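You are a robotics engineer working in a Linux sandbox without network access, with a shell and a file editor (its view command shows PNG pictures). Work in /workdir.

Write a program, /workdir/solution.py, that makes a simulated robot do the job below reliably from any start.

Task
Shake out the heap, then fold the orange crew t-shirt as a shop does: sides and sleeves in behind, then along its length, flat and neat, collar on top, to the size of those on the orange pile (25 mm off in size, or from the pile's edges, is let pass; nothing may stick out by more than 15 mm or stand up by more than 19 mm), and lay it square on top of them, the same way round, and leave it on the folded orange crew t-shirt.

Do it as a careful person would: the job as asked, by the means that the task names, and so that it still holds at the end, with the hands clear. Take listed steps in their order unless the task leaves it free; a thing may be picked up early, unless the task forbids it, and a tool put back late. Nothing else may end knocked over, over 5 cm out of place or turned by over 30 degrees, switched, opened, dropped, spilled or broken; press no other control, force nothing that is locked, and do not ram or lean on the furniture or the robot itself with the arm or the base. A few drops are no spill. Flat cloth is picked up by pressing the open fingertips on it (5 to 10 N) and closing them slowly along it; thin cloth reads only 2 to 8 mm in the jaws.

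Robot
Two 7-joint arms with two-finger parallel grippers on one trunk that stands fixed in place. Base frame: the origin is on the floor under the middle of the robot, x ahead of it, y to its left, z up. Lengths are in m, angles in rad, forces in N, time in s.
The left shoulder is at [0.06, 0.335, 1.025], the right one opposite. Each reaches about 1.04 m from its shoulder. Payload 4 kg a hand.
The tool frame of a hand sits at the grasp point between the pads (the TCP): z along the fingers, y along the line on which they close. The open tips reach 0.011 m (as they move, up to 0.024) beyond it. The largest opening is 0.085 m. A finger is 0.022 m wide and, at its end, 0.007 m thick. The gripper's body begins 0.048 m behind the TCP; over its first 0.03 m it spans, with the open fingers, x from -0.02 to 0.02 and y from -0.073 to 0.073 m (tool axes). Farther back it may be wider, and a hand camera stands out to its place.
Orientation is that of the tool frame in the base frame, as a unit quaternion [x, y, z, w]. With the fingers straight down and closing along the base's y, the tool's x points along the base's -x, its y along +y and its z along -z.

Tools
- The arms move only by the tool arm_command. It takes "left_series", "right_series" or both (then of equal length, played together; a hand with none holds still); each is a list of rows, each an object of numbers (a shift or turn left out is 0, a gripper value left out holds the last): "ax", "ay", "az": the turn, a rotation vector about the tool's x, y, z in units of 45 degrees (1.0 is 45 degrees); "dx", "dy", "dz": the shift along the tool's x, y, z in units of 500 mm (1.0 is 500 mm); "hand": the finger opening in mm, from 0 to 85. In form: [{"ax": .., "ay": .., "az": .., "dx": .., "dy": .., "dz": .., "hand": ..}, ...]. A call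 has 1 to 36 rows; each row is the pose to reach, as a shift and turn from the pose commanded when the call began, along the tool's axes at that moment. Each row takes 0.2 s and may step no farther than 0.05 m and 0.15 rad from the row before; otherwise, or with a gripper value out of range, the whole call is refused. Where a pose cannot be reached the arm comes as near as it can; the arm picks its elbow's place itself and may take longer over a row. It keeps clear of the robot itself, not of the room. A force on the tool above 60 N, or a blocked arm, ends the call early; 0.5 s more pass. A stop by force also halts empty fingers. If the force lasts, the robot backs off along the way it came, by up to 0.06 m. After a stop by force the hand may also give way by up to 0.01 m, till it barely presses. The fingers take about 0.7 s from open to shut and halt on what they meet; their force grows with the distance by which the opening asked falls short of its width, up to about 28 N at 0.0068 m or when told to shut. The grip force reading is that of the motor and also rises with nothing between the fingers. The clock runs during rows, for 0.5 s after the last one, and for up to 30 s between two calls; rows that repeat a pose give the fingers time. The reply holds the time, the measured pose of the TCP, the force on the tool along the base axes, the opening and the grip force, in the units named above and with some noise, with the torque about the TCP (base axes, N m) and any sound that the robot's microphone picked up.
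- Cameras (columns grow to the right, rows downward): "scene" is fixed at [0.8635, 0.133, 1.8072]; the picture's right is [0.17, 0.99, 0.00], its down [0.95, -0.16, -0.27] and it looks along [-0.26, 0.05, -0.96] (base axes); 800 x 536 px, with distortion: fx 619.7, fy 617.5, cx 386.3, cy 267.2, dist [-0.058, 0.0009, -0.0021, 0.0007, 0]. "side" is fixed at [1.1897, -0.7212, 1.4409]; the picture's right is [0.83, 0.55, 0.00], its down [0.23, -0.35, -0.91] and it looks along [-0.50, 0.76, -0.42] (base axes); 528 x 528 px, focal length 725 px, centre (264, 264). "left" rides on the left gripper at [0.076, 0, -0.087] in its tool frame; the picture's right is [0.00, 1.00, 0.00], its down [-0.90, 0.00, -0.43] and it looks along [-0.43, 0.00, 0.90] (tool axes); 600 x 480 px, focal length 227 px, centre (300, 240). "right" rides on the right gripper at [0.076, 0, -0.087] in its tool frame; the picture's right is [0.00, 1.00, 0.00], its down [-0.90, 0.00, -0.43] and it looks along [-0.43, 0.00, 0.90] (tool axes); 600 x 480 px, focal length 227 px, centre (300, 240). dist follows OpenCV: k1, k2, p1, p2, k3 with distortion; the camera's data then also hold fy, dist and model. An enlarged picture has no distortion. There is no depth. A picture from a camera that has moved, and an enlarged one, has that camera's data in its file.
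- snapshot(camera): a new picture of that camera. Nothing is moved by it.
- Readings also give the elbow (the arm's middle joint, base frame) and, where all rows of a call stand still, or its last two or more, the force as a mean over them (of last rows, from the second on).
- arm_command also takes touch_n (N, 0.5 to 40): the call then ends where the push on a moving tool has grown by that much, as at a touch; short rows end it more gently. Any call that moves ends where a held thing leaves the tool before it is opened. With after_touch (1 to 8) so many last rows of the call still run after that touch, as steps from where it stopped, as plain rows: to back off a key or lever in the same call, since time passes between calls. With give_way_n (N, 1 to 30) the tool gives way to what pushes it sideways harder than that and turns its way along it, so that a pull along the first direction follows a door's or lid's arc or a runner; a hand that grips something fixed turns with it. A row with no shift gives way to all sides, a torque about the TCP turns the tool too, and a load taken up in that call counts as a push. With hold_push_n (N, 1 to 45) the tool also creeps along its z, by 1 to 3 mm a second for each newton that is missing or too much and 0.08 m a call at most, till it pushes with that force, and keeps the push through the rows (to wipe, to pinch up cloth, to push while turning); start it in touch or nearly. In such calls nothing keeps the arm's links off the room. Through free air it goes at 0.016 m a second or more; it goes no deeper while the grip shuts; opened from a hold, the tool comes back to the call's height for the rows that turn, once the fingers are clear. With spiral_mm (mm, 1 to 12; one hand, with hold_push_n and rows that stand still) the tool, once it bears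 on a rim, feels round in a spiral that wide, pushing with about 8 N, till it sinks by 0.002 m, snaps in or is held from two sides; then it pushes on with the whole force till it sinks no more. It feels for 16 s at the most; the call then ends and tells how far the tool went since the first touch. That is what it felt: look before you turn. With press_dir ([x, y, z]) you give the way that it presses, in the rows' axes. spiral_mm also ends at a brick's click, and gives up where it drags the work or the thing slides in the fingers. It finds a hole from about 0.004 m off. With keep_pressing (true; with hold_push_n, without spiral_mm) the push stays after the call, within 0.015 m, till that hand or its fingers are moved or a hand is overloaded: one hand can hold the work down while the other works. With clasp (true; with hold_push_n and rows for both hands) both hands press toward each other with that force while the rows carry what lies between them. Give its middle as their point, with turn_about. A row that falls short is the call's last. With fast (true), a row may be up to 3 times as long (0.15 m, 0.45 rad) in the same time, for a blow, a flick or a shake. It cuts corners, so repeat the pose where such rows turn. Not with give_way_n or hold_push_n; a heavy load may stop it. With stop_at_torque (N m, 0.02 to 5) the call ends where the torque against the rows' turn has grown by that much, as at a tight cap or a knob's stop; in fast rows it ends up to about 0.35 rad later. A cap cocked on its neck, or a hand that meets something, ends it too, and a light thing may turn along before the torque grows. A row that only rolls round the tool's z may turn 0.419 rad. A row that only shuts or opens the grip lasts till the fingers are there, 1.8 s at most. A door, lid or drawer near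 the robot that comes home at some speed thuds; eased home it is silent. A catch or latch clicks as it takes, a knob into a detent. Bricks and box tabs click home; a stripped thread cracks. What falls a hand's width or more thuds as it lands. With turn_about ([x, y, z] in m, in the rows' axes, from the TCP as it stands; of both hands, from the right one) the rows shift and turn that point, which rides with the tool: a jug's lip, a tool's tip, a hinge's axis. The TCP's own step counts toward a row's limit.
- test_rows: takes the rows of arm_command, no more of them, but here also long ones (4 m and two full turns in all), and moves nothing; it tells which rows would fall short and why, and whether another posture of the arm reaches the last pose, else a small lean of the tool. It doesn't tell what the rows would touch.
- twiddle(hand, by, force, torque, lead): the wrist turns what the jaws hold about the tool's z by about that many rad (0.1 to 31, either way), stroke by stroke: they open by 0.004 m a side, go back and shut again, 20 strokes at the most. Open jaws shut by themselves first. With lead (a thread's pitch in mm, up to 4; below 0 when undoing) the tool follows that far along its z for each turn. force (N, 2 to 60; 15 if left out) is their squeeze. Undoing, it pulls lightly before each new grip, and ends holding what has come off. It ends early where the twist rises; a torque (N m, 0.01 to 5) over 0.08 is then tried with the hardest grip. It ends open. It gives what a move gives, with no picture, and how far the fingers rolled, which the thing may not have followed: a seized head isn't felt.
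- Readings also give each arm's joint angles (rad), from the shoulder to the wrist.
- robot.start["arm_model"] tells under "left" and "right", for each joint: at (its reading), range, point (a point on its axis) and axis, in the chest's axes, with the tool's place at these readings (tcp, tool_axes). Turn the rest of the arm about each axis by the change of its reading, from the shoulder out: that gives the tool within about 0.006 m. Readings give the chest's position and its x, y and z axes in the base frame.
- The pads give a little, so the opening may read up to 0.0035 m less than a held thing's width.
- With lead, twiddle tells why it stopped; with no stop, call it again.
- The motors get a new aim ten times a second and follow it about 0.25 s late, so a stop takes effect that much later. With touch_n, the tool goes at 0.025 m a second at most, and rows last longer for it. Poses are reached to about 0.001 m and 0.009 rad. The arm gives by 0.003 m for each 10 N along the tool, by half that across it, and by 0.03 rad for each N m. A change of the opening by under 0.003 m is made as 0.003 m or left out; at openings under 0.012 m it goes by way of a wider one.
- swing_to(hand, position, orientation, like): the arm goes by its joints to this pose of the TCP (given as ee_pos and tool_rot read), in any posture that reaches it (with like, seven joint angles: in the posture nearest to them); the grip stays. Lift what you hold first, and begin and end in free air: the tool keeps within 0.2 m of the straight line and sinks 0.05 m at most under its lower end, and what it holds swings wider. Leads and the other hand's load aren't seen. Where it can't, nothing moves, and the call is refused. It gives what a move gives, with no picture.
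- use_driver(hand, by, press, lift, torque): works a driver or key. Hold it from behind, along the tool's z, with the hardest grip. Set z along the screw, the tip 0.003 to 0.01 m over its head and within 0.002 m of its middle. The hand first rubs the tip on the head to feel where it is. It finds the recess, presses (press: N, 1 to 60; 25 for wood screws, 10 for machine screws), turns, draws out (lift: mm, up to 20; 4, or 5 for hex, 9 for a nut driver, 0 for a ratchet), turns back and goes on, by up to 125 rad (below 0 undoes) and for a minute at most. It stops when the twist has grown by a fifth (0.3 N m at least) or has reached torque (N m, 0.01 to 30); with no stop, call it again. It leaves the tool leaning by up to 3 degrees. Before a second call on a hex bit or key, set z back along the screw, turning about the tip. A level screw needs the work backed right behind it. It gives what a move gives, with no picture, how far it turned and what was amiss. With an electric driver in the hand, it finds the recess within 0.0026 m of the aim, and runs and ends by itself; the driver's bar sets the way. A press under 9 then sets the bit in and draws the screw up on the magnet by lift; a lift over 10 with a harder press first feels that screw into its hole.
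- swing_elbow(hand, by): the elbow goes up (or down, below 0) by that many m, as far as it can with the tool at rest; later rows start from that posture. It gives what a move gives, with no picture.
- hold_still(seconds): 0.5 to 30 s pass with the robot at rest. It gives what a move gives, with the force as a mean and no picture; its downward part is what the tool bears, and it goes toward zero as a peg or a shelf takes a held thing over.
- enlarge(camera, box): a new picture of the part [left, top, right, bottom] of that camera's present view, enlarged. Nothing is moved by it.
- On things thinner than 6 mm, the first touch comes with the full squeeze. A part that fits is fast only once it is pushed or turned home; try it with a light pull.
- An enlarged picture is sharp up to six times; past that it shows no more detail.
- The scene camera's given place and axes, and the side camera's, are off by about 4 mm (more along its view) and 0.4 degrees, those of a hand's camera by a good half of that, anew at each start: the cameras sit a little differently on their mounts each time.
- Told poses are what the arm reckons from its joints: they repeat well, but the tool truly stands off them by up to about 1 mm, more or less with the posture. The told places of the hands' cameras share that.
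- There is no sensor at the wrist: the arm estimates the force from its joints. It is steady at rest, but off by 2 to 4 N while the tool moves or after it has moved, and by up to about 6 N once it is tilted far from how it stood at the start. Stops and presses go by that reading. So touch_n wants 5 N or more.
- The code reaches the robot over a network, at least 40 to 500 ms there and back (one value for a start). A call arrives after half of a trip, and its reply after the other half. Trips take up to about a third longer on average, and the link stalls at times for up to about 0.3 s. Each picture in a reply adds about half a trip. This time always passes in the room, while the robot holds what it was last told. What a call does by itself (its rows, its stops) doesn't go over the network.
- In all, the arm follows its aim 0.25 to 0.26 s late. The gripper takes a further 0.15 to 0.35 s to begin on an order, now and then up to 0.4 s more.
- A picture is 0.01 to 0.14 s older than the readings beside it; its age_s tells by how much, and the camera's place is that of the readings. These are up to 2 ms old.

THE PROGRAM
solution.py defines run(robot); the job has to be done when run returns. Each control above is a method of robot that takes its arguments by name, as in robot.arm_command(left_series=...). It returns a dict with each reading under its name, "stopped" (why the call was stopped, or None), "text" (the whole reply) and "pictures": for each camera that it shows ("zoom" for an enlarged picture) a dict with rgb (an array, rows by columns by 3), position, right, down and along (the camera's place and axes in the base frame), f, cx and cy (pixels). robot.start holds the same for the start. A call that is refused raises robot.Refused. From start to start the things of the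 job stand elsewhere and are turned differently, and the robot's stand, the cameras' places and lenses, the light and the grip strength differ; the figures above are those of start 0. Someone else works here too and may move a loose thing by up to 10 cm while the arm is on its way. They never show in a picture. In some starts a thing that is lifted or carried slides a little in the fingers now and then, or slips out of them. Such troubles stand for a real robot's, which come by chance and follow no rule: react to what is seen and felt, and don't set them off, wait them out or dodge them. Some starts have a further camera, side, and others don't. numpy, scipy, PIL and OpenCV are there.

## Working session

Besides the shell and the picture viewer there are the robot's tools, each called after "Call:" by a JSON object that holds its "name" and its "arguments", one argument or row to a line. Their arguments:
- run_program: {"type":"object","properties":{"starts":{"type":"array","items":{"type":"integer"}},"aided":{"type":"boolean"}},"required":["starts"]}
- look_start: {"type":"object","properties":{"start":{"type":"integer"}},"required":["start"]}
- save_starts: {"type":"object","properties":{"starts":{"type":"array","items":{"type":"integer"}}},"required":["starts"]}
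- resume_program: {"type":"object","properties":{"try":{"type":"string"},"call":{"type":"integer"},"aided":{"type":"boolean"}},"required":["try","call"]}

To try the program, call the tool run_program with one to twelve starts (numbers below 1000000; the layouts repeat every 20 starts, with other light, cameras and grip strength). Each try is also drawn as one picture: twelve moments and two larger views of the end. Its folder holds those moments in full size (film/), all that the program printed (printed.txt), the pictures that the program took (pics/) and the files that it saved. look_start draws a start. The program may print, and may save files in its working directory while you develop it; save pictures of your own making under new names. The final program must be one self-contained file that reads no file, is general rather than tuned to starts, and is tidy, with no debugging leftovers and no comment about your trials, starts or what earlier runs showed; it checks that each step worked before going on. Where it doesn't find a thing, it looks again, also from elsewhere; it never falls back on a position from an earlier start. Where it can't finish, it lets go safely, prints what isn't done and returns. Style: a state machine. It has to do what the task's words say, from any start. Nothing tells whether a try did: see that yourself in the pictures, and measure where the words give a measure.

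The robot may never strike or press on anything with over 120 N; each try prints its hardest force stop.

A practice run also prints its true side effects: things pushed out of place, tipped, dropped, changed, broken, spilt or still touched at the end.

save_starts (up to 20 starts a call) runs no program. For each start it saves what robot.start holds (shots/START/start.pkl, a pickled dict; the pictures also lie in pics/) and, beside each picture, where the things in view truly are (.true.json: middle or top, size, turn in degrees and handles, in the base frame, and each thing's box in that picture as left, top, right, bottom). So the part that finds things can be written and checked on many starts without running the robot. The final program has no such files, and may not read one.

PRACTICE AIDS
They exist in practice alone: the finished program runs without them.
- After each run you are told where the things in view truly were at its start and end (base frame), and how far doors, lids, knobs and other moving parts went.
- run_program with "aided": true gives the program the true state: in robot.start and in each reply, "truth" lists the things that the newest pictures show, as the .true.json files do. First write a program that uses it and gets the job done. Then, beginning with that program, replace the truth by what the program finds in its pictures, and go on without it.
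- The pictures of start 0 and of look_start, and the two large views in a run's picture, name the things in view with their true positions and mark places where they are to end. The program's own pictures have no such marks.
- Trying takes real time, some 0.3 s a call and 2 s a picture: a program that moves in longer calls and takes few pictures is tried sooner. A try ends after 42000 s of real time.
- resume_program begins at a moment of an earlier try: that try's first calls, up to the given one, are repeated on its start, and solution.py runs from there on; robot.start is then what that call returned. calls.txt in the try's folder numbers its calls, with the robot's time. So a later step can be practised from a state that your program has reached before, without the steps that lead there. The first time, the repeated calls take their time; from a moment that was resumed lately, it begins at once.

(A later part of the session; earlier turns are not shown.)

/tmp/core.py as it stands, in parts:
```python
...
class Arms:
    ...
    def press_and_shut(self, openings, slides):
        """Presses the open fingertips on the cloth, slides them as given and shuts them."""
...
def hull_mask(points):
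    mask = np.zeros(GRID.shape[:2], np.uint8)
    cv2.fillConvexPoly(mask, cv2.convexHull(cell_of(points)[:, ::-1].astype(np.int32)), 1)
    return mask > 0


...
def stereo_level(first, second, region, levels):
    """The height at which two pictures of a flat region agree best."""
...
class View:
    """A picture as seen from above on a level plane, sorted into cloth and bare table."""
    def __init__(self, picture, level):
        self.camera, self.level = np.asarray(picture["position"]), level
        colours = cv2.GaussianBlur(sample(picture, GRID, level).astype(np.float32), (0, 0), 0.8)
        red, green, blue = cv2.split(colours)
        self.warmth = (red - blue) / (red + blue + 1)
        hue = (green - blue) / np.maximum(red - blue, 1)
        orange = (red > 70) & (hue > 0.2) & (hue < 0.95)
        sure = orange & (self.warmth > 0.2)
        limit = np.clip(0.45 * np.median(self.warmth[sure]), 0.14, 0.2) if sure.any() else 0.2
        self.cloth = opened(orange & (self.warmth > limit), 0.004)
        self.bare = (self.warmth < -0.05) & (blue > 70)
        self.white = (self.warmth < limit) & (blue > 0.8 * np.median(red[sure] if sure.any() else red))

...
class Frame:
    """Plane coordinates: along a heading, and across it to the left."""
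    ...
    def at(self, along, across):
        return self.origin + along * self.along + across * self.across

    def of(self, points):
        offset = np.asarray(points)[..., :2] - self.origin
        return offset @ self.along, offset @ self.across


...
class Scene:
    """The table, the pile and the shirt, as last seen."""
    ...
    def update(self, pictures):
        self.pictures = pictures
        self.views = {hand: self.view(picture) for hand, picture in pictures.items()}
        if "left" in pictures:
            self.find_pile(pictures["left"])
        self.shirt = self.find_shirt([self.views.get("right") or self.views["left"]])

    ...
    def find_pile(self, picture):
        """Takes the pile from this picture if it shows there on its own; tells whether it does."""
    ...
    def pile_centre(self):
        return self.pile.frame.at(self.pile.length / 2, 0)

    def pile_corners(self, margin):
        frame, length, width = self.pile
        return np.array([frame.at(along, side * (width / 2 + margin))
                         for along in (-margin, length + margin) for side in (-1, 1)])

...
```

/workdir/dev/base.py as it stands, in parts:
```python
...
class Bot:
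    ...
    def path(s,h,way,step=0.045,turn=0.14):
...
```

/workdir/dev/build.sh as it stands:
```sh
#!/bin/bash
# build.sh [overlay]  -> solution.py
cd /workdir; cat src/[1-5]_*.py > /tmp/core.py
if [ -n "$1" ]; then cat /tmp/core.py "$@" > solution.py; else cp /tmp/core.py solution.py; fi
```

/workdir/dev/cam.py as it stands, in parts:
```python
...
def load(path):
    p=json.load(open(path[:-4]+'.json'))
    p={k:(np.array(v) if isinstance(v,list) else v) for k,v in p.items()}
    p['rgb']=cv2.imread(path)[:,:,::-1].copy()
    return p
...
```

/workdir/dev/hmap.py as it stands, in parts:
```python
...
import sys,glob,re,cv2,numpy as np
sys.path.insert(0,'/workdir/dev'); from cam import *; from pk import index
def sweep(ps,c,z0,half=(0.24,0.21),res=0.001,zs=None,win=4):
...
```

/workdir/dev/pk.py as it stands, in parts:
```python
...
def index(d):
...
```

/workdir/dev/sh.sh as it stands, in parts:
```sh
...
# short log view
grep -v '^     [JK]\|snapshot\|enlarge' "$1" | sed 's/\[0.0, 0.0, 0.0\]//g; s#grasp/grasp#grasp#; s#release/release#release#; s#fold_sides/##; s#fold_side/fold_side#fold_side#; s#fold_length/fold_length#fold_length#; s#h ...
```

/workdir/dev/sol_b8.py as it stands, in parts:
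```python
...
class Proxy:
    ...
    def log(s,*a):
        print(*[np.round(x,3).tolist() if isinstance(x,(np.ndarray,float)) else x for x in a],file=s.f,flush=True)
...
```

```bash
cd /workdir; cat > dev/tv.py <<'EOF'
"""tv.py out cols RUNGLOB x0,x1,y0,y1,res z pattern@idx ... : rectified top views with a grid"""
import sys,glob,re,cv2,numpy as np
sys.path.insert(0,'/workdir/dev'); from cam import *; from pk import index
out,cols=sys.argv[1],int(sys.argv[2]); x0,x1,y0,y1,res=map(float,sys.argv[4].split(',')); z=float(sys.argv[5]); ims=[]
for d in [x for g in sys.argv[3].split(',') for x in sorted(glob.glob(g))]:
    I=index(d)
    for p in sys.argv[6:]:
        p,_,k=p.partition('@'); m=[x for x in I if re.search(p,x[1])]
        for f,_ in (m if k=='*' else [m[int(k or 0)]] if len(m)>int(k or 0)>=-len(m) else [(None,'')]):
            if f is None: ims.append(None); continue
            im=top(load(f),z,x0,x1,y0,y1,res)[...,::-1].copy()
            for x in np.arange(0,1.5,0.1):
                for y in np.arange(-1,1,0.1): cv2.drawMarker(im,(int(round((y1-y)/res)),int(round((x1-x)/res))),(0,0,0),0,5)
            cv2.putText(im,d.split('start')[-1]+' '+f.split('/')[-1][:-4],(3,14),0,0.45,(0,255,255),1); ims.append(im)
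Z=np.zeros_like(next(i for i in ims if i is not None)); ims=[Z if i is None else i for i in ims]; ims+=[Z]*(-len(ims)%cols)
cv2.imwrite(out,np.vstack([np.hstack(ims[i:i+cols]) for i in range(0,len(ims),cols)]))
EOF
python3 - <<'EOF'
import sys; sys.path.insert(0,'/workdir/dev'); from pk import index
for f,l in index('/workdir/runs/010_start1238')[28:]: print(f.split('/')[-1][:-4],l.split('call')[1].split(' ',2)[2:],end='; ')
EOF
sed -n '/STATE fold_sides/,/STATE carry_c/p' runs/010_start1238/log.txt | grep -v 'snapshot\|enlarge\|^     J' | sed 's#fold_sides/##; s#grasp/grasp#grasp#; s#fold_side/fold_side#fs#;s#fold_length/fold_length#fl#; s/wall [0-9]*//' | cut -c1-190
```

```text
087_left ['spread/look/picture']; 088_right ['spread/look/picture']; 091_left ['fold_side/grasp/grasp/picture']; 092_right ['fold_side/grasp/grasp/picture']; 096_left ['fold_sides/fold_side/fold_side/grasp']; 097_right ['fold_sides/fold_side/fold_side/grasp']; 100_scene ['fold_side/fold_side/look/release']; 101_side ['fold_side/fold_side/look/release']; 102_left ['fold_side/fold_side/look/release']; 103_right ['fold_side/fold_side/look/release']; 105_left ['fold_side/fold_side/look/picture']; 106_right ['fold_side/fold_side/look/picture']; 107_zoom ['fold_sides/fold_side']; 109_side ['fold_sides/fold_side']; 111_right ['fold_side/grasp/grasp/picture']; 112_left ['fold_side/grasp/grasp/picture']; 117_right ['fold_sides/fold_side/fold_side/grasp']; 118_left ['fold_sides/fold_side/fold_side/grasp']; 120_scene ['fold_side/fold_side/look/release']; 121_side ['fold_side/fold_side/look/release']; 122_left ['fold_side/fold_side/look/release']; 123_right ['fold_side/fold_side/look/release']; 125_left ['fold_side/fold_side/look/picture']; 126_right ['fold_side/fold_side/look/picture']; 127_zoom ['fold_sides/fold_side'];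 128_side ['fold_sides/fold_side']; 131_left ['fold_length/grasp/grasp/picture']; 132_right ['fold_length/grasp/grasp/picture']; 136_side ['fold_length/fold_length/grasp/grasp']; 137_left ['fold_length/fold_length/grasp']; 138_right ['fold_length/fold_length/grasp']; 141_side ['fold_length/fold_length']; 142_right ['fold_length/fold_length/picture']; 144_side ['fold_length/fold_length']; 145_scene ['fold_length/fold_length/look/release']; 146_side ['fold_length/fold_length/look/release']; 147_left ['fold_length/fold_length/look/release']; 148_right ['fold_length/fold_length/look/release']; 150_left ['fold_length/fold_length/look/picture']; 151_right ['fold_length/fold_length/look/picture']; 152_side ['fold_length']; 155_zoom ['fold_length/pair']; 159_zoom ['fold_length/pair']; 161_left ['fold_length/look/picture']; 162_right ['fold_length/look/picture']; 164_left ['measure_pile/measure_pile/over_pile/picture']; 166_left ['carry_c/grasp/grasp/picture']; 167_right ['carry_c/grasp/grasp/picture']; 172_left ['carry_c/grasp']; 173_right ['carry_c/grasp']; 176_side ['carry_c']; 177_scene ['carry_c']; 179_scene ['carry_c/release']; 180_side ['carry_c/release']; 181_left ['carry_c/release']; 182_right ['carry_c/release']; 184_side ['inspect']; 187_left ['inspect/inspect/over_pile/picture']; 188_side ['inspect']; 189_scene ['inspect']; 192_zoom ['inspect/pair']; 195_zoom ['inspect/pair']; 205_zoom ['inspect/pair']; 208_zoom ['inspect/pair']; 209_side ['inspect']; == STATE fold_sides
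   spot left [0.978, 0.087] deeper 0.0 open 0.035 fingers [0.728, -0.066, -0.682] key dist [0.067, 0.465, 0.714, 0.501, 0.642]
   spot right [0.489, 0.134] deeper 0.0 open 0.04 fingers [0.452, 0.51, -0.732] key dist [0.557, 0.754, 0.56, 0.035, 0.314]
#73 fs/grasp[6] t 125.5  L [0.927, 0.092, 0.826] 35.7 0.0 [2.1, 1.4, -1.6] R [0.456, 0.096, 0.828] 40.1 0.0 [-0.3, 2.8, 0.7]
     K [[1.045, 0.095, 0.742], [1.048, -0.373, 0.747], [0.481, -0.426, 0.741], [0.478, 0.101, 0.741], [0.387, -0.163, 0.738]] 0.93 0.76
   shift [0.0, 0.0]
   shift [0.004, -0.002]
#76 fs/grasp[4] t 127.3  L [0.981, 0.085, 0.749] 35.7 0.0 [0.1, 2.1, 3.6] R [0.496, 0.134, 0.749] 40.8 2.0 [-2.5, -3.1, 10.9]
     K [[1.045, 0.095, 0.742], [1.048, -0.373, 0.747], [0.481, -0.426, 0.741], [0.479, 0.103, 0.741], [0.387, -0.163, 0.739]] 0.93 0.76
#77 fold_side/grasp/press_and_shut[3] t 129.1  L [0.982, 0.082, 0.749] 2.4 24.4 [0.0, 0.1, 7.5] R [0.497, 0.134, 0.751] 4.1 25.3 [1.5, -2.3, 9.1]
     K [[1.035, 0.103, 0.742], [1.05, -0.364, 0.748], [0.485, -0.424, 0.741], [0.472, 0.113, 0.742], [0.391, -0.159, 0.746]] 0.92 0.761
#78 fs/grasp[1] t 130.6  L [0.979, 0.086, 0.763] 2.0 24.9 [1.2, 1.6, -1.5] R [0.493, 0.133, 0.768] 3.7 24.5 [1.4, -0.3, 2.2]
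     K [[1.033, 0.105, 0.742], [1.051, -0.359, 0.747], [0.485, -0.423, 0.741], [0.471, 0.111, 0.758], [0.391, -0.159, 0.746]] 0.92 0.778
#81 fs[11] t 133.8  L [0.983, -0.079, 0.765] 2.0 24.3 [0.0, 1.3, -2.9] R [0.502, -0.153, 0.756] 3.7 24.5 [1.4, 3.9, 6.0]
     K [[1.041, -0.077, 0.753], [1.051, -0.359, 0.747], [0.485, -0.423, 0.741], [0.474, -0.158, 0.75], [0.392, -0.171, 0.757]] 0.69 0.771
#86 fold_side/look/release/release[11] t 140.6  L [0.491, 0.14, 1.29] 85.3 0.2 [1.2, 0.7, -1.7] R [0.492, -0.2, 1.286] 85.3 0.1 [-1.8, 0.0, -0.3]
     K [[1.033, -0.08, 0.75], [1.05, -0.356, 0.748], [0.485, -0.423, 0.741], [0.481, -0.159, 0.76], [0.392, -0.172, 0.758]] 0.69 0.793
   after side left widths [0.366, 0.402, 0.366, 0.362, 0.368, 0.37, 0.376, 0.374]
   spot right [1.031, -0.355] deeper 0.0 open 0.035 fingers [0.783, 0.023, -0.622] key dist [0.275, 0.019, 0.55, 0.584, 0.665]
   spot left [0.481, -0.428] deeper 0.0 open 0.04 fingers [0.322, -0.601, -0.732] key dist [0.653, 0.574, 0.007, 0.269, 0.271]
#91 fs/grasp[7] t 144.6  L [0.459, -0.385, 0.827] 40.8 0.1 [-0.2, 0.2, -0.6] R [0.975, -0.359, 0.823] 35.4 0.0 [-1.2, -0.2, 1.0]
     K [[1.033, -0.08, 0.75], [1.05, -0.356, 0.748], [0.485, -0.423, 0.741], [0.481, -0.159, 0.76], [0.392, -0.172, 0.758]] 0.69 0.793
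   shift [0.002, -0.002]
   shift [0.008, 0.002]
#94 fs/grasp[4] t 146.4  L [0.491, -0.428, 0.749] 41.1 0.9 [-0.2, 0.9, 6.5] R [1.035, -0.356, 0.75] 35.4 0.9 [-1.6, 1.6, 6.3]
     K [[1.033, -0.08, 0.75], [1.056, -0.365, 0.746], [0.487, -0.427, 0.741], [0.481, -0.158, 0.76], [0.393, -0.172, 0.758]] 0.69 0.793
#95 fold_side/grasp/press_and_shut[3] t 148.2  L [0.493, -0.428, 0.751] 3.1 25.1 [1.5, 1.9, 6.5] R [1.036, -0.355, 0.751] 2.4 24.8 [-0.7, 2.2, 9.0]
     K [[1.037, -0.092, 0.75], [1.048, -0.361, 0.755], [0.49, -0.425, 0.741], [0.482, -0.159, 0.76], [0.392, -0.174, 0.755]] 0.69 0.793
#96 fs/grasp[1] t 149.7  L [0.489, -0.426, 0.761] 3.1 24.4 [1.2, -0.6, -2.0] R [1.033, -0.356, 0.762] 2.4 24.6 [-1.6, 0.5, 1.1]
     K [[1.037, -0.094, 0.75], [1.044, -0.362, 0.767], [0.487, -0.423, 0.75], [0.481, -0.159, 0.76], [0.392, -0.174, 0.755]] 0.69 0.793
#99 fs[9] t 152.3  L [0.475, -0.187, 0.755] 3.1 24.8 [2.6, -1.6, 0.6] R [1.023, -0.205, 0.754] 2.4 25.3 [-2.9, 0.9, 1.6]
     K [[1.035, -0.096, 0.75], [1.035, -0.212, 0.759], [0.47, -0.186, 0.746], [0.481, -0.144, 0.759], [0.395, -0.158, 0.761]] 0.47 0.792
#104 fold_side/look/release/release[13] t 157.9  L [0.492, 0.14, 1.288] 85.3 0.0 [-0.1, -0.5, -0.7] R [0.491, -0.203, 1.29] 84.7 0.1 [-2.4, 1.0, 0.0]
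     K [[1.034, -0.093, 0.749], [1.027, -0.157, 0.753], [0.471, -0.149, 0.753], [0.485, -0.104, 0.759], [0.397, -0.112, 0.763]] 0.43 0.788
   after side right widths [0.237, 0.227, 0.219, 0.231, 0.237, 0.235, 0.243, 0.243]
== STATE fold_length
   spot left [0.407, -0.031] deeper 0.0 open 0.038 fingers [-0.0, 0.0, -1.0] key dist [0.63, 0.633, 0.134, 0.107, 0.081]
   spot right [0.407, -0.208] deeper 0.0 open 0.038 fingers [-0.0, 0.0, -1.0] key dist [0.637, 0.622, 0.087, 0.13, 0.096]
#109 fl/grasp[6] t 161.8  L [0.407, -0.032, 0.841] 37.7 0.1 [-0.8, -1.8, -0.4] R [0.408, -0.206, 0.841] 38.4 0.1 [-1.9, 0.1, 0.4]
     K [[1.034, -0.093, 0.749], [1.027, -0.157, 0.753], [0.471, -0.149, 0.753], [0.485, -0.104, 0.759], [0.397, -0.112, 0.763]] 0.43 0.788
   shift [0.008, 0.004]
   shift [0.0, 0.004]
#112 fl/grasp[4] t 164.2  L [0.419, -0.029, 0.741] 39.4 3.3 [1.3, -0.4, 11.9] R [0.41, -0.203, 0.738] 41.5 4.2 [1.5, -1.2, 10.4]
     K [[1.034, -0.093, 0.749], [1.027, -0.157, 0.753], [0.467, -0.151, 0.753], [0.485, -0.105, 0.759], [0.394, -0.109, 0.761]] 0.43 0.789
#113 fold_length/grasp/press_and_shut[3] t 167.2  L [0.418, -0.028, 0.744] 2.7 24.8 [-1.6, -0.3, 8.6] R [0.407, -0.203, 0.744] 4.1 25.2 [0.3, 0.0, 7.5]
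     K [[1.029, -0.097, 0.749], [1.02, -0.168, 0.753], [0.459, -0.153, 0.754], [0.477, -0.103, 0.76], [0.384, -0.11, 0.74]] 0.44 0.79
#114 fl/grasp[1] t 168.7  L [0.415, -0.028, 0.76] 2.4 24.9 [0.9, -1.9, 0.1] R [0.406, -0.203, 0.763] 3.7 24.4 [-0.6, 0.6, -0.2]
     K [[1.028, -0.098, 0.749], [1.018, -0.171, 0.753], [0.457, -0.153, 0.757], [0.474, -0.1, 0.76], [0.387, -0.112, 0.746]] 0.45 0.79
#118 fl[10] t 172.4  L [0.522, -0.035, 0.993] 2.4 24.7 [0.2, -3.3, -0.7] R [0.516, -0.211, 0.992] 3.7 24.9 [-0.1, 1.1, -0.6]
     K [[0.843, -0.102, 0.75], [0.837, -0.199, 0.753], [0.529, -0.232, 0.821], [0.591, -0.016, 0.806], [0.498, -0.121, 0.977]] 0.3 1.016
#121 fl[10] t 175.4  L [0.791, -0.044, 0.759] 2.4 24.7 [-0.7, -1.1, 0.2] R [0.778, -0.219, 0.759] 4.1 24.9 [-1.1, 0.6, 1.6]
     K [[0.863, -0.103, 0.749], [0.857, -0.2, 0.754], [0.655, -0.222, 0.749], [0.658, -0.023, 0.75], [0.766, -0.135, 0.776]] 0.28 0.792
#127 fold_length/look/release/release[14] t 181.2  L [0.491, 0.139, 1.288] 85.3 0.1 [0.0, 0.4, -0.9] R [0.491, -0.2, 1.289] 84.7 0.1 [-2.6, 0.3, 1.5]
     K [[0.89, -0.109, 0.749], [0.874, -0.204, 0.755], [0.672, -0.212, 0.749], [0.691, -0.014, 0.751], [0.844, -0.139, 0.746]] 0.27 0.782
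   packet [0.544, -0.103] -9.4 0.345 0.278
#131 fold_length/pair[3] t 183.2  L [0.491, 0.139, 1.288] 85.3 0.1 [0.8, -0.2, 0.1] R [0.691, -0.18, 1.02] 85.3 0.2 [-1.8, 1.7, 1.4]
     K [[0.89, -0.109, 0.749], [0.874, -0.204, 0.755], [0.672, -0.212, 0.749], [0.691, -0.014, 0.751], [0.844, -0.139, 0.746]] 0.27 0.782
#132 fold_length/pair[1] t 184.8  L [0.491, 0.139, 1.288] 85.3 0.0 [1.0, -0.3, -0.3] R [0.692, -0.182, 1.017] 84.7 0.1 [-0.8, 1.4, 0.9]
     K [[0.89, -0.109, 0.749], [0.874, -0.204, 0.755], [0.672, -0.212, 0.749], [0.691, -0.014, 0.751], [0.844, -0.139, 0.746]] 0.27 0.782
#134 fold_length/pair[1] t 185.7  L [0.491, 0.138, 1.288] 85.3 0.0 [1.2, -1.3, -1.6] R [0.693, -0.083, 1.019] 84.7 0.0 [-1.5, -0.5, 0.2]
     K [[0.89, -0.109, 0.749], [0.874, -0.204, 0.755], [0.672, -0.212, 0.749], [0.691, -0.014, 0.751], [0.844, -0.139, 0.746]] 0.27 0.782
#135 fold_length/pair[1] t 186.4  L [0.491, 0.138, 1.288] 85.3 0.1 [0.2, -1.8, -1.3] R [0.69, -0.08, 1.018] 84.7 0.0 [-1.3, 2.2, -0.5]
     K [[0.89, -0.109, 0.749], [0.874, -0.204, 0.755], [0.672, -0.212, 0.749], [0.691, -0.014, 0.751], [0.844, -0.139, 0.746]] 0.27 0.782
#137 fold_length/look[3] t 188.8  L [0.489, 0.141, 1.291] 85.3 0.1 [1.1, -0.3, -0.5] R [0.491, -0.198, 1.29] 84.7 0.0 [-1.2, 0.4, -0.4]
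     K [[0.89, -0.109, 0.749], [0.874, -0.204, 0.755], [0.672, -0.212, 0.749], [0.691, -0.014, 0.751], [0.844, -0.139, 0.746]] 0.27 0.782
== STATE carry_c
```

```bash
cd /workdir; python3 dev/tv.py view/a.png 4 'runs/010_start1021,runs/010_start1238,runs/010_start1105' 0.33,1.1,-0.52,0.28,0.0018 0.745 'right.*spread/look/picture@-1' 'enlarge.*fold_side@0' 'enlarge.*fold_side@1' 'right.*fold_length/look/picture@0'
```

```text
(no output)
```

View /workdir/view/a.png

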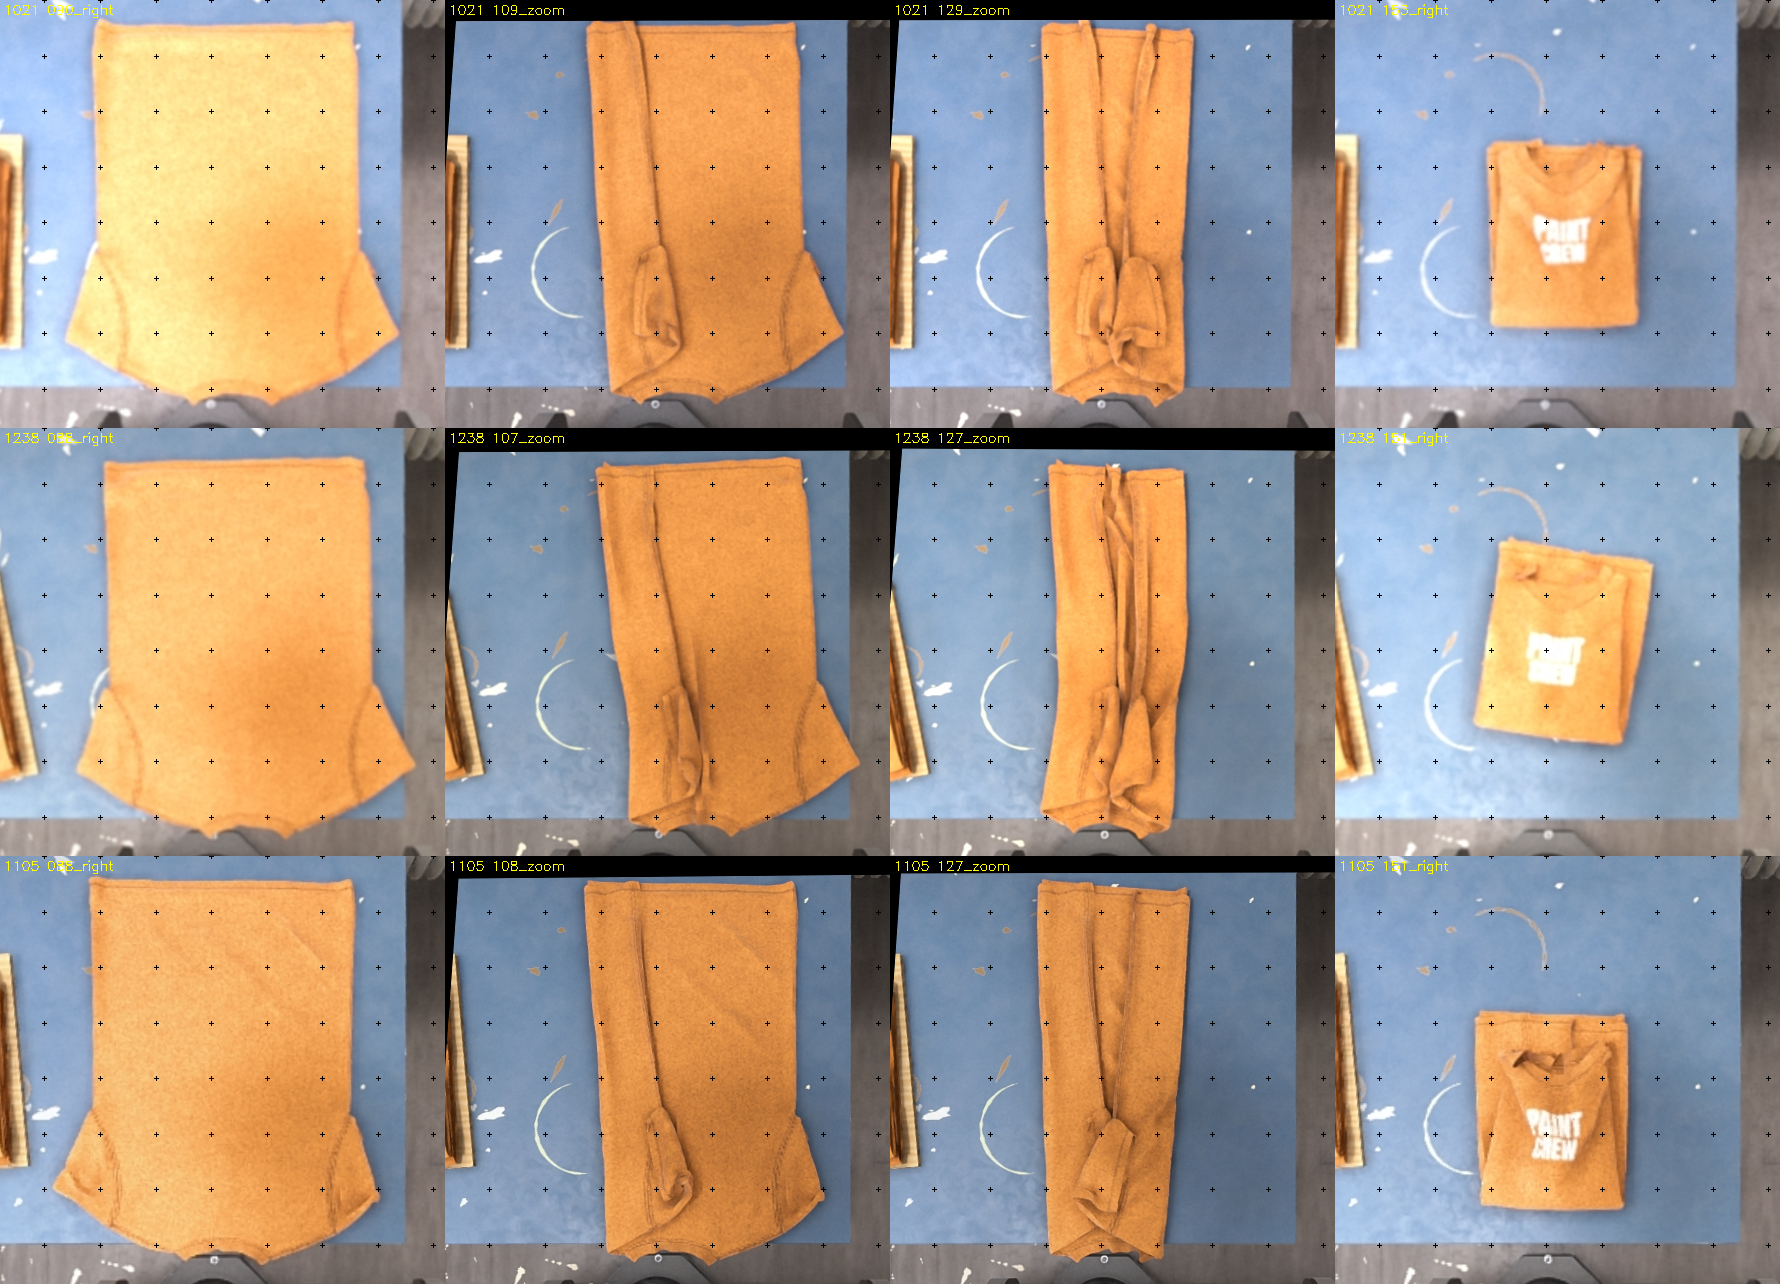

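```bash
cd /workdir
python3 - <<'EOF'
import re
s=open('/workdir/src/3_sight.py').read()
s=s.replace("orange = (red > 70) & (hue > 0.2) & (hue < 0.95)","orange = (red > 70) & (hue > 0.2) & ((hue < 0.95) | (red > 240))")
open('/workdir/src/3_sight.py','w').write(s)
EOF
dev/build.sh; cat > dev/t3.py <<'EOF'
import sys,glob,re; sys.path.insert(0,'/workdir/dev'); from cam import load; from pk import index
exec(open('/tmp/core.py').read())
for d in sorted(glob.glob('/workdir/runs/010_*')):
    I=[f for f,l in index(d) if 'left' in f][:3]; a,b,c=map(load,I)
    L=open(d+'/log.txt').read(); m=re.search(r"'name': 'orange pile', 'top': \[(.*?)\].*?'yaw': (.*?)}",L) or re.search(r"true {'top': \[(.*?)\].*?'yaw': (.*?)}",L)
    sc=Scene([a,b]); sc.update({'left':a}); mid=hull_mask(sc.pile_corners(-0.06)); rng=(sc.level+0.01,sc.level+0.15)
    ring=hull_mask(sc.pile_corners(0.2))&~hull_mask(sc.pile_corners(0.06))&View(a,sc.level).bare&View(b,sc.level).bare
    z1=stereo_level(a,b,mid,rng); z2=stereo_level(c,a,mid,rng); t1=stereo_level(a,b,ring,(0.7,0.78)); t2=stereo_level(c,a,ring,(0.7,0.78))
    sc.pile_level=0.787; ok=sc.find_pile(c); P=sc.pile
    o=''
    if m:
        T=np.array(eval(m.group(1)))[:2]; F=Frame(T,np.radians(float(m.group(2))+90)); o='near %.3f far %.3f lat %.3f w %.3f dyaw %.1f'%(F.of(P.frame.origin)[0],F.of(P.frame.at(P.length,0))[0],F.of(sc.pile_centre())[1],P.width,np.degrees(P.frame.heading-F.heading))
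    touch=[float(x) for x in re.findall(r'pick/grasp/grasp/press_and_shut.*?R \[.*?, .*?, (.*?)\]',L)][:1]
    print(d[-4:],'level %.3f'%sc.level,touch,'| ab %.3f %.3f h %.3f | ca %.3f %.3f h %.3f'%(t1,z1,z1-t1,t2,z2,z2-t2),ok,o)
EOF
python3 dev/t3.py; grep -h 'press_and_shut' runs/010_start1084/log.txt runs/010_start1042/log.txt | cut -c1-190
```

```text
1000 level 0.731 [0.742] | ab 0.733 0.778 h 0.045 | ca 0.745 0.780 h 0.035 True near -0.173 far 0.178 lat 0.002 w 0.283 dyaw 0.0
1021 level 0.740 [0.745] | ab 0.740 0.783 h 0.043 | ca 0.743 0.783 h 0.040 True near -0.174 far 0.178 lat 0.003 w 0.284 dyaw 0.5
1042 level 0.739 [0.742] | ab 0.739 0.783 h 0.044 | ca 0.741 0.786 h 0.045 True near -0.176 far 0.177 lat 0.004 w 0.285 dyaw 1.0
1063 level 0.739 [0.742] | ab 0.739 0.783 h 0.044 | ca 0.745 0.783 h 0.038 True 
1084 level 0.749 [0.745] | ab 0.746 0.788 h 0.042 | ca 0.744 0.788 h 0.044 True near -0.176 far 0.178 lat 0.003 w 0.285 dyaw 0.3
1105 level 0.742 [0.742] | ab 0.743 0.787 h 0.044 | ca 0.751 0.785 h 0.034 True near -0.180 far 0.174 lat 0.003 w 0.288 dyaw 0.2
1128 level 0.742 [0.742] | ab 0.738 0.784 h 0.046 | ca 0.748 0.783 h 0.035 True near -0.176 far 0.178 lat -0.002 w 0.285 dyaw 0.4
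1149 level 0.737 [0.742] | ab 0.734 0.780 h 0.046 | ca 0.746 0.782 h 0.036 True near -0.179 far 0.171 lat -0.000 w 0.283 dyaw 1.0
1172 level 0.740 [0.745] | ab 0.742 0.786 h 0.044 | ca 0.746 0.788 h 0.042 True near -0.175 far 0.176 lat -0.000 w 0.282 dyaw 0.9
1195 level 0.738 [0.745] | ab 0.738 0.782 h 0.044 | ca 0.742 0.783 h 0.041 True near -0.175 far 0.176 lat 0.001 w 0.282 dyaw 0.6
1216 level 0.740 [0.742] | ab 0.741 0.785 h 0.044 | ca 0.738 0.788 h 0.050 True near -0.180 far 0.175 lat 0.002 w 0.286 dyaw 1.3
1238 level 0.731 [0.745] | ab 0.732 0.777 h 0.045 | ca 0.737 0.781 h 0.044 True near -0.170 far 0.179 lat 0.001 w 0.280 dyaw 0.3
#14 pick/grasp/grasp/press_and_shut[3] t 34.0 wall 563 L [0.492, 0.141, 1.288] 85.1 0.0 [0.8, -0.3, 0.7] R [0.718, 0.116, 0.745] 4.3 30.9 [1.0, -1.3, 7.5]
#25 trail/grasp/grasp/press_and_shut[3] t 56.5 wall 1610 L [0.56, -0.088, 0.745] 4.3 31.4 [-0.9, 1.8, 7.1] R [0.6, -0.539, 1.166] 4.3 30.7 [1.4, 0.4, -1.1]
#41 hang_by_sleeves/grasp/grasp/press_and_shut[3] t 88.4 wall 3380 L [0.808, -0.003, 0.747] 1.7 30.3 [-2.1, 1.6, 8.8] R [0.429, -0.483, 0.775] 4.3 30.4 [2.7, 1.5, 0.4]
#59 spread/grasp/grasp/press_and_shut[3] t 124.3 wall 4907 L [0.921, 0.116, 0.748] 2.6 30.6 [-2.4, -1.9, 7.7] R [0.904, -0.32, 0.746] 5.0 25.8 [2.7, 3.1, 7.7]
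#77 fold_side/grasp/grasp/press_and_shut[3] t 160.1 wall 5952 L [1.013, 0.162, 0.754] 2.3 30.7 [-1.1, 1.7, 7.9] R [0.497, 0.195, 0.751] 4.3 30.4 [1.0, -3.7, 8.5]
#96 fold_side/grasp/grasp/press_and_shut[3] t 189.4 wall 6649 L [0.52, -0.374, 0.751] 2.0 30.7 [1.7, -0.5, 7.4] R [1.04, -0.279, 0.751] 0.0 22.5 [0.2, -0.7, 7.9]
#109 fold_side/grasp/grasp/press_and_shut[3] t 210.1 wall 7039 L [0.518, -0.372, 0.751] 3.3 30.9 [1.3, 1.3, 6.6] R [1.039, -0.279, 0.751] 0.0 24.9 [-1.2, -1.7, 7.6]
#122 fold_side/grasp/grasp/press_and_shut[3] t 230.3 wall 7455 L [0.52, -0.375, 0.751] 3.3 30.8 [4.0, 0.8, 5.6] R [1.033, -0.281, 0.75] 3.3 31.1 [-0.6, -0.3, 6.8]
#140 fold_length/grasp/grasp/press_and_shut[3] t 254.7 wall 8141 L [0.408, 0.013, 0.745] 2.0 31.2 [0.1, 0.2, 9.0] R [0.407, -0.192, 0.745] 2.3 30.6 [0.3, 0.3, 9.0]
#174 carry_c/grasp/grasp/press_and_shut[3] t 306.7 wall 9343 L [0.52, 0.018, 0.747] 7.6 26.1 [-2.1, 0.5, 9.1] R [0.534, -0.187, 0.748] 7.9 14.2 [1.3, 0.0, 8.2]
#14 pick/grasp/grasp/press_and_shut[3] t 34.5 wall 579 L [0.489, 0.141, 1.288] 85.1 0.1 [-1.7, -0.4, 0.2] R [0.577, -0.089, 0.742] 4.0 30.8 [0.5, -0.6, 9.1]
#25 trail/grasp/grasp/press_and_shut[3] t 55.7 wall 1612 L [0.646, -0.161, 0.743] 3.2 30.6 [-1.9, -0.7, 7.2] R [0.603, -0.617, 1.159] 4.0 30.7 [0.1, -1.5, -1.1]
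#41 hang_by_sleeves/grasp/grasp/press_and_shut[3] t 89.8 wall 3280 L [0.873, -0.115, 0.748] 3.2 30.7 [-3.9, -1.3, 7.3] R [0.429, -0.592, 0.765] 4.0 31.1 [2.1, -1.6, -0.5]
#59 spread/grasp/grasp/press_and_shut[3] t 124.7 wall 4874 L [0.938, 0.105, 0.748] 2.3 31.5 [-3.4, -2.7, 7.3] R [0.953, -0.345, 0.747] 3.2 31.0 [0.6, 0.4, 4.8]
#77 fold_side/grasp/grasp/press_and_shut[3] t 159.7 wall 5864 L [0.99, 0.081, 0.75] 2.0 31.1 [-3.2, -1.9, 6.9] R [0.474, 0.129, 0.751] 2.3 30.9 [1.7, -3.4, 9.0]
#95 fold_side/grasp/grasp/press_and_shut[3] t 185.7 wall 6549 L [0.483, -0.412, 0.752] 4.3 31.0 [0.6, 0.9, 8.7] R [1.008, -0.359, 0.749] 3.2 30.6 [-1.2, -1.1, 6.9]
#113 fold_length/grasp/grasp/press_and_shut[3] t 215.8 wall 7591 L [0.409, -0.025, 0.744] 3.2 9.3 [-0.3, -0.3, 8.0] R [0.408, -0.234, 0.744] 4.3 4.8 [2.4, -2.1, 9.2]
#146 carry/grasp/grasp/press_and_shut[5] t 265.2 wall 9037 L [0.748, -0.034, 0.748] 3.6 31.2 [-0.7, -3.1, 7.9] R [0.745, -0.27, 0.744] 4.0 10.8 [1.4, -1.9, 7.9]
```

```bash
cd /workdir; python3 - <<'EOF'
import json,glob,sys,cv2,numpy as np
sys.path.insert(0,'dev'); from cam import *; from pk import index
for f in glob.glob('shots/1/pics/*.true.json')[:4]:
    j=json.load(open(f))
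    for x in (j if isinstance(j,list) else j['things']):
        if 'fold' in x['name'] or 'pile' in x['name'] or 'board' in x['name']: print({k:v for k,v in x.items() if k!='box'})
    break
I=[f for f,l in index('runs/010_start1021') if 'left' in f]; im=top(load(I[2]),0.785,0.42,0.92,0.17,0.62,0.0008)[...,::-1].copy()
px=lambda x,y:(int((0.62-y)/0.0008),int((0.92-x)/0.0008))
cv2.rectangle(im,px(0.661-0.185,0.387-0.15),px(0.661+0.185,0.387+0.15),(0,0,255),1); cv2.imwrite('view/b.png',im)
EOF
sed -n '/after side left/,/after side right/p' runs/010_start1084/log.txt | grep -v 'snapshot\|enlarge\|^     J' | sed 's#fold_sides/##; s#grasp/grasp#grasp#; s#fold_side/fold_side#fs#; s/wall [0-9]*//' | cut -c1-170 | head -32; python3 dev/pk.py view/c.png 4 450 runs/010_start1084 'right.*fold_side/grasp/grasp/picture@1' 'right.*fold_side/grasp/grasp/picture@2' 'right.*fold_side/grasp/grasp/picture@3' 'right.*grasp/look/release@0' ; python3 - <<'EOF'
import cv2,numpy as np
a=cv2.imread('/workdir/view/b.png'); c=cv2.imread('/workdir/view/c.png'); a=np.pad(a,((0,0),(0,c.shape[1]-a.shape[1]),(0,0))); cv2.imwrite('/workdir/view/a.png',np.vstack([a,c]))
EOF
```

```text
{'name': 'orange pile', 'top': [0.661, 0.387, 0.785], 'size': [0.3, 0.37], 'yaw': -90.0}
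{'name': 'folded orange crew t-shirt', 'centre': [0.661, 0.393, 0.778], 'size': [0.286, 0.372, 0.02], 'yaw': -89.0, 'tilt': 0, 'foot_top_z': [0.769, 0.788]}
{'name': 'folded orange crew t-shirt', 'centre': [0.667, 0.386, 0.758], 'size': [0.286, 0.372, 0.02], 'yaw': -91.0, 'tilt': 0, 'foot_top_z': [0.745, 0.771]}
{'name': 'shirt board', 'centre': [0.661, 0.387, 0.744], 'size': [0.31, 0.38, 0.009], 'yaw': -90.0, 'tilt': 0, 'foot_top_z': [0.74, 0.749]}
   after side left widths [0.345, 0.405, 0.395, 0.365, 0.373, 0.373, 0.375, 0.373]
   spot right [1.032, -0.273] deeper 0.0 open 0.03 fingers [0.782, 0.046, -0.622] key dist [0.303, 0.028, 0.542, 0.555, 0.657]
   spot left [0.519, -0.371] deeper 0.0 open 0.035 fingers [0.366, -0.575, -0.732] key dist [0.664, 0.549, 0.043, 0.313, 0.306]
#92 fs/grasp[7] t 182.4  L [0.492, -0.331, 0.848] 35.6 0.1 [1.5, -0.3, -0.3] R [0.976, -0.276, 0.838] 30.4 0.0 [1.9, -0.8, -1.1]
     K [[1.049, 0.029, 0.752], [1.06, -0.276, 0.749], [0.494, -0.337, 0.741], [0.521, -0.058, 0.759], [0.401, -0.089, 0.748]] 0.72 0.776
   shift [0.002, -0.006]
   shift [0.0, -0.002]
#95 fs/grasp[4] t 186.2  L [0.519, -0.373, 0.76] 35.6 0.2 [1.6, 0.7, -0.4] R [1.035, -0.279, 0.762] 30.4 0.1 [2.7, -1.5, -0.7]
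     K [[1.049, 0.029, 0.752], [1.06, -0.276, 0.749], [0.494, -0.337, 0.741], [0.521, -0.058, 0.759], [0.401, -0.089, 0.748]] 0.72 0.776
#96 fold_side/grasp/press_and_shut[3] t 189.4  L [0.52, -0.374, 0.751] 2.0 30.7 [1.7, -0.5, 7.4] R [1.04, -0.279, 0.751] 0.0 22.5 [0.2, -0.7, 7.9]
     K [[1.048, 0.028, 0.752], [1.066, -0.282, 0.742], [0.489, -0.342, 0.741], [0.521, -0.058, 0.759], [0.401, -0.09, 0.748]] 0.72 0.775
#97 fs/grasp[1] t 190.5  L [0.518, -0.372, 0.764] 2.0 30.9 [2.1, 0.5, -1.4] R [1.037, -0.279, 0.76] 0.0 23.2 [2.9, -0.3, -0.4]
     K [[1.048, 0.028, 0.752], [1.065, -0.282, 0.742], [0.488, -0.34, 0.748], [0.521, -0.058, 0.759], [0.401, -0.09, 0.748]] 0.72 0.775
#102 grasp/look/release/release[10] t 198.2  L [0.492, 0.14, 1.289] 85.1 0.0 [-0.2, 1.2, 1.4] R [0.49, -0.198, 1.289] 84.8 0.0 [0.2, -0.2, -0.8]
     K [[1.048, 0.028, 0.752], [1.065, -0.282, 0.742], [0.493, -0.342, 0.741], [0.521, -0.058, 0.759], [0.401, -0.09, 0.748]] 0.72 0.775
   spot right [1.033, -0.274] deeper 0.007 open 0.037 fingers [0.782, 0.047, -0.622] key dist [0.302, 0.033, 0.544, 0.555, 0.658]
   spot left [0.518, -0.37] deeper 0.007 open 0.042 fingers [0.364, -0.576, -0.732] key dist [0.662, 0.554, 0.037, 0.312, 0.303]
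#105 fs/grasp[7] t 203.2  L [0.492, -0.331, 0.852] 42.2 0.1 [2.7, 1.0, -0.3] R [0.977, -0.278, 0.84] 37.0 0.1 [2.1, -0.5, -0.1]
     K [[1.048, 0.028, 0.752], [1.065, -0.282, 0.742], [0.493, -0.342, 0.741], [0.521, -0.058, 0.759], [0.401, -0.09, 0.748]] 0.72 0.775
   shift [0.002, -0.006]
   shift [0.0, -0.002]
#108 fs/grasp[4] t 207.0  L [0.518, -0.371, 0.758] 42.2 0.0 [0.8, -1.1, 0.6] R [1.035, -0.28, 0.762] 37.3 0.0 [2.2, -1.2, -1.5]
     K [[1.048, 0.028, 0.752], [1.065, -0.282, 0.742], [0.493, -0.342, 0.741], [0.521, -0.058, 0.759], [0.401, -0.09, 0.748]] 0.72 0.775
#109 fold_side/grasp/press_and_shut[3] t 210.1  L [0.518, -0.372, 0.751] 3.3 30.9 [1.3, 1.3, 6.6] R [1.039, -0.279, 0.751] 0.0 24.9 [-1.2, -1.7, 7.6]
     K [[1.043, 0.021, 0.752], [1.062, -0.287, 0.742], [0.488, -0.352, 0.741], [0.519, -0.06, 0.759], [0.4, -0.09, 0.748]] 0.71 0.775
#110 fs/grasp[1] t 211.9  L [0.517, -0.371, 0.765] 3.3 31.4 [2.6, -0.1, -0.2] R [1.037, -0.279, 0.76] 0.0 24.3 [1.3, -1.3, -0.4]
     K [[1.043, 0.021, 0.752], [1.059, -0.288, 0.742], [0.487, -0.354, 0.742], [0.519, -0.06, 0.759], [0.4, -0.09, 0.748]] 0.71 0.78
#115 grasp/look/release/release[10] t 219.6  L [0.491, 0.138, 1.291] 85.1 0.0 [0.8, -1.4, 0.8] R [0.491, -0.2, 1.29] 85.1 0.1 [3.2, 0.1, -0.8]
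     K [[1.043, 0.02, 0.752], [1.059, -0.288, 0.742], [0.488, -0.351, 0.741], [0.519, -0.06, 0.759], [0.4, -0.09, 0.748]] 0.72 0.775
   spot right [1.029, -0.276] deeper 0.014 open 0.044 fingers [0.769, 0.048, -0.637] key dist [0.297, 0.033, 0.546, 0.553, 0.656]
   spot left [0.519, -0.372] deeper 0.014 open 0.049 fingers [0.362, -0.578, -0.732] key dist [0.654, 0.546, 0.038, 0.312, 0.306]
#118 fs/grasp[7] t 223.9  L [0.495, -0.331, 0.846] 49.2 0.0 [2.7, -0.9, -2.1] R [0.976, -0.278, 0.849] 44.6 0.1 [0.4, -2.0, 1.3]
```

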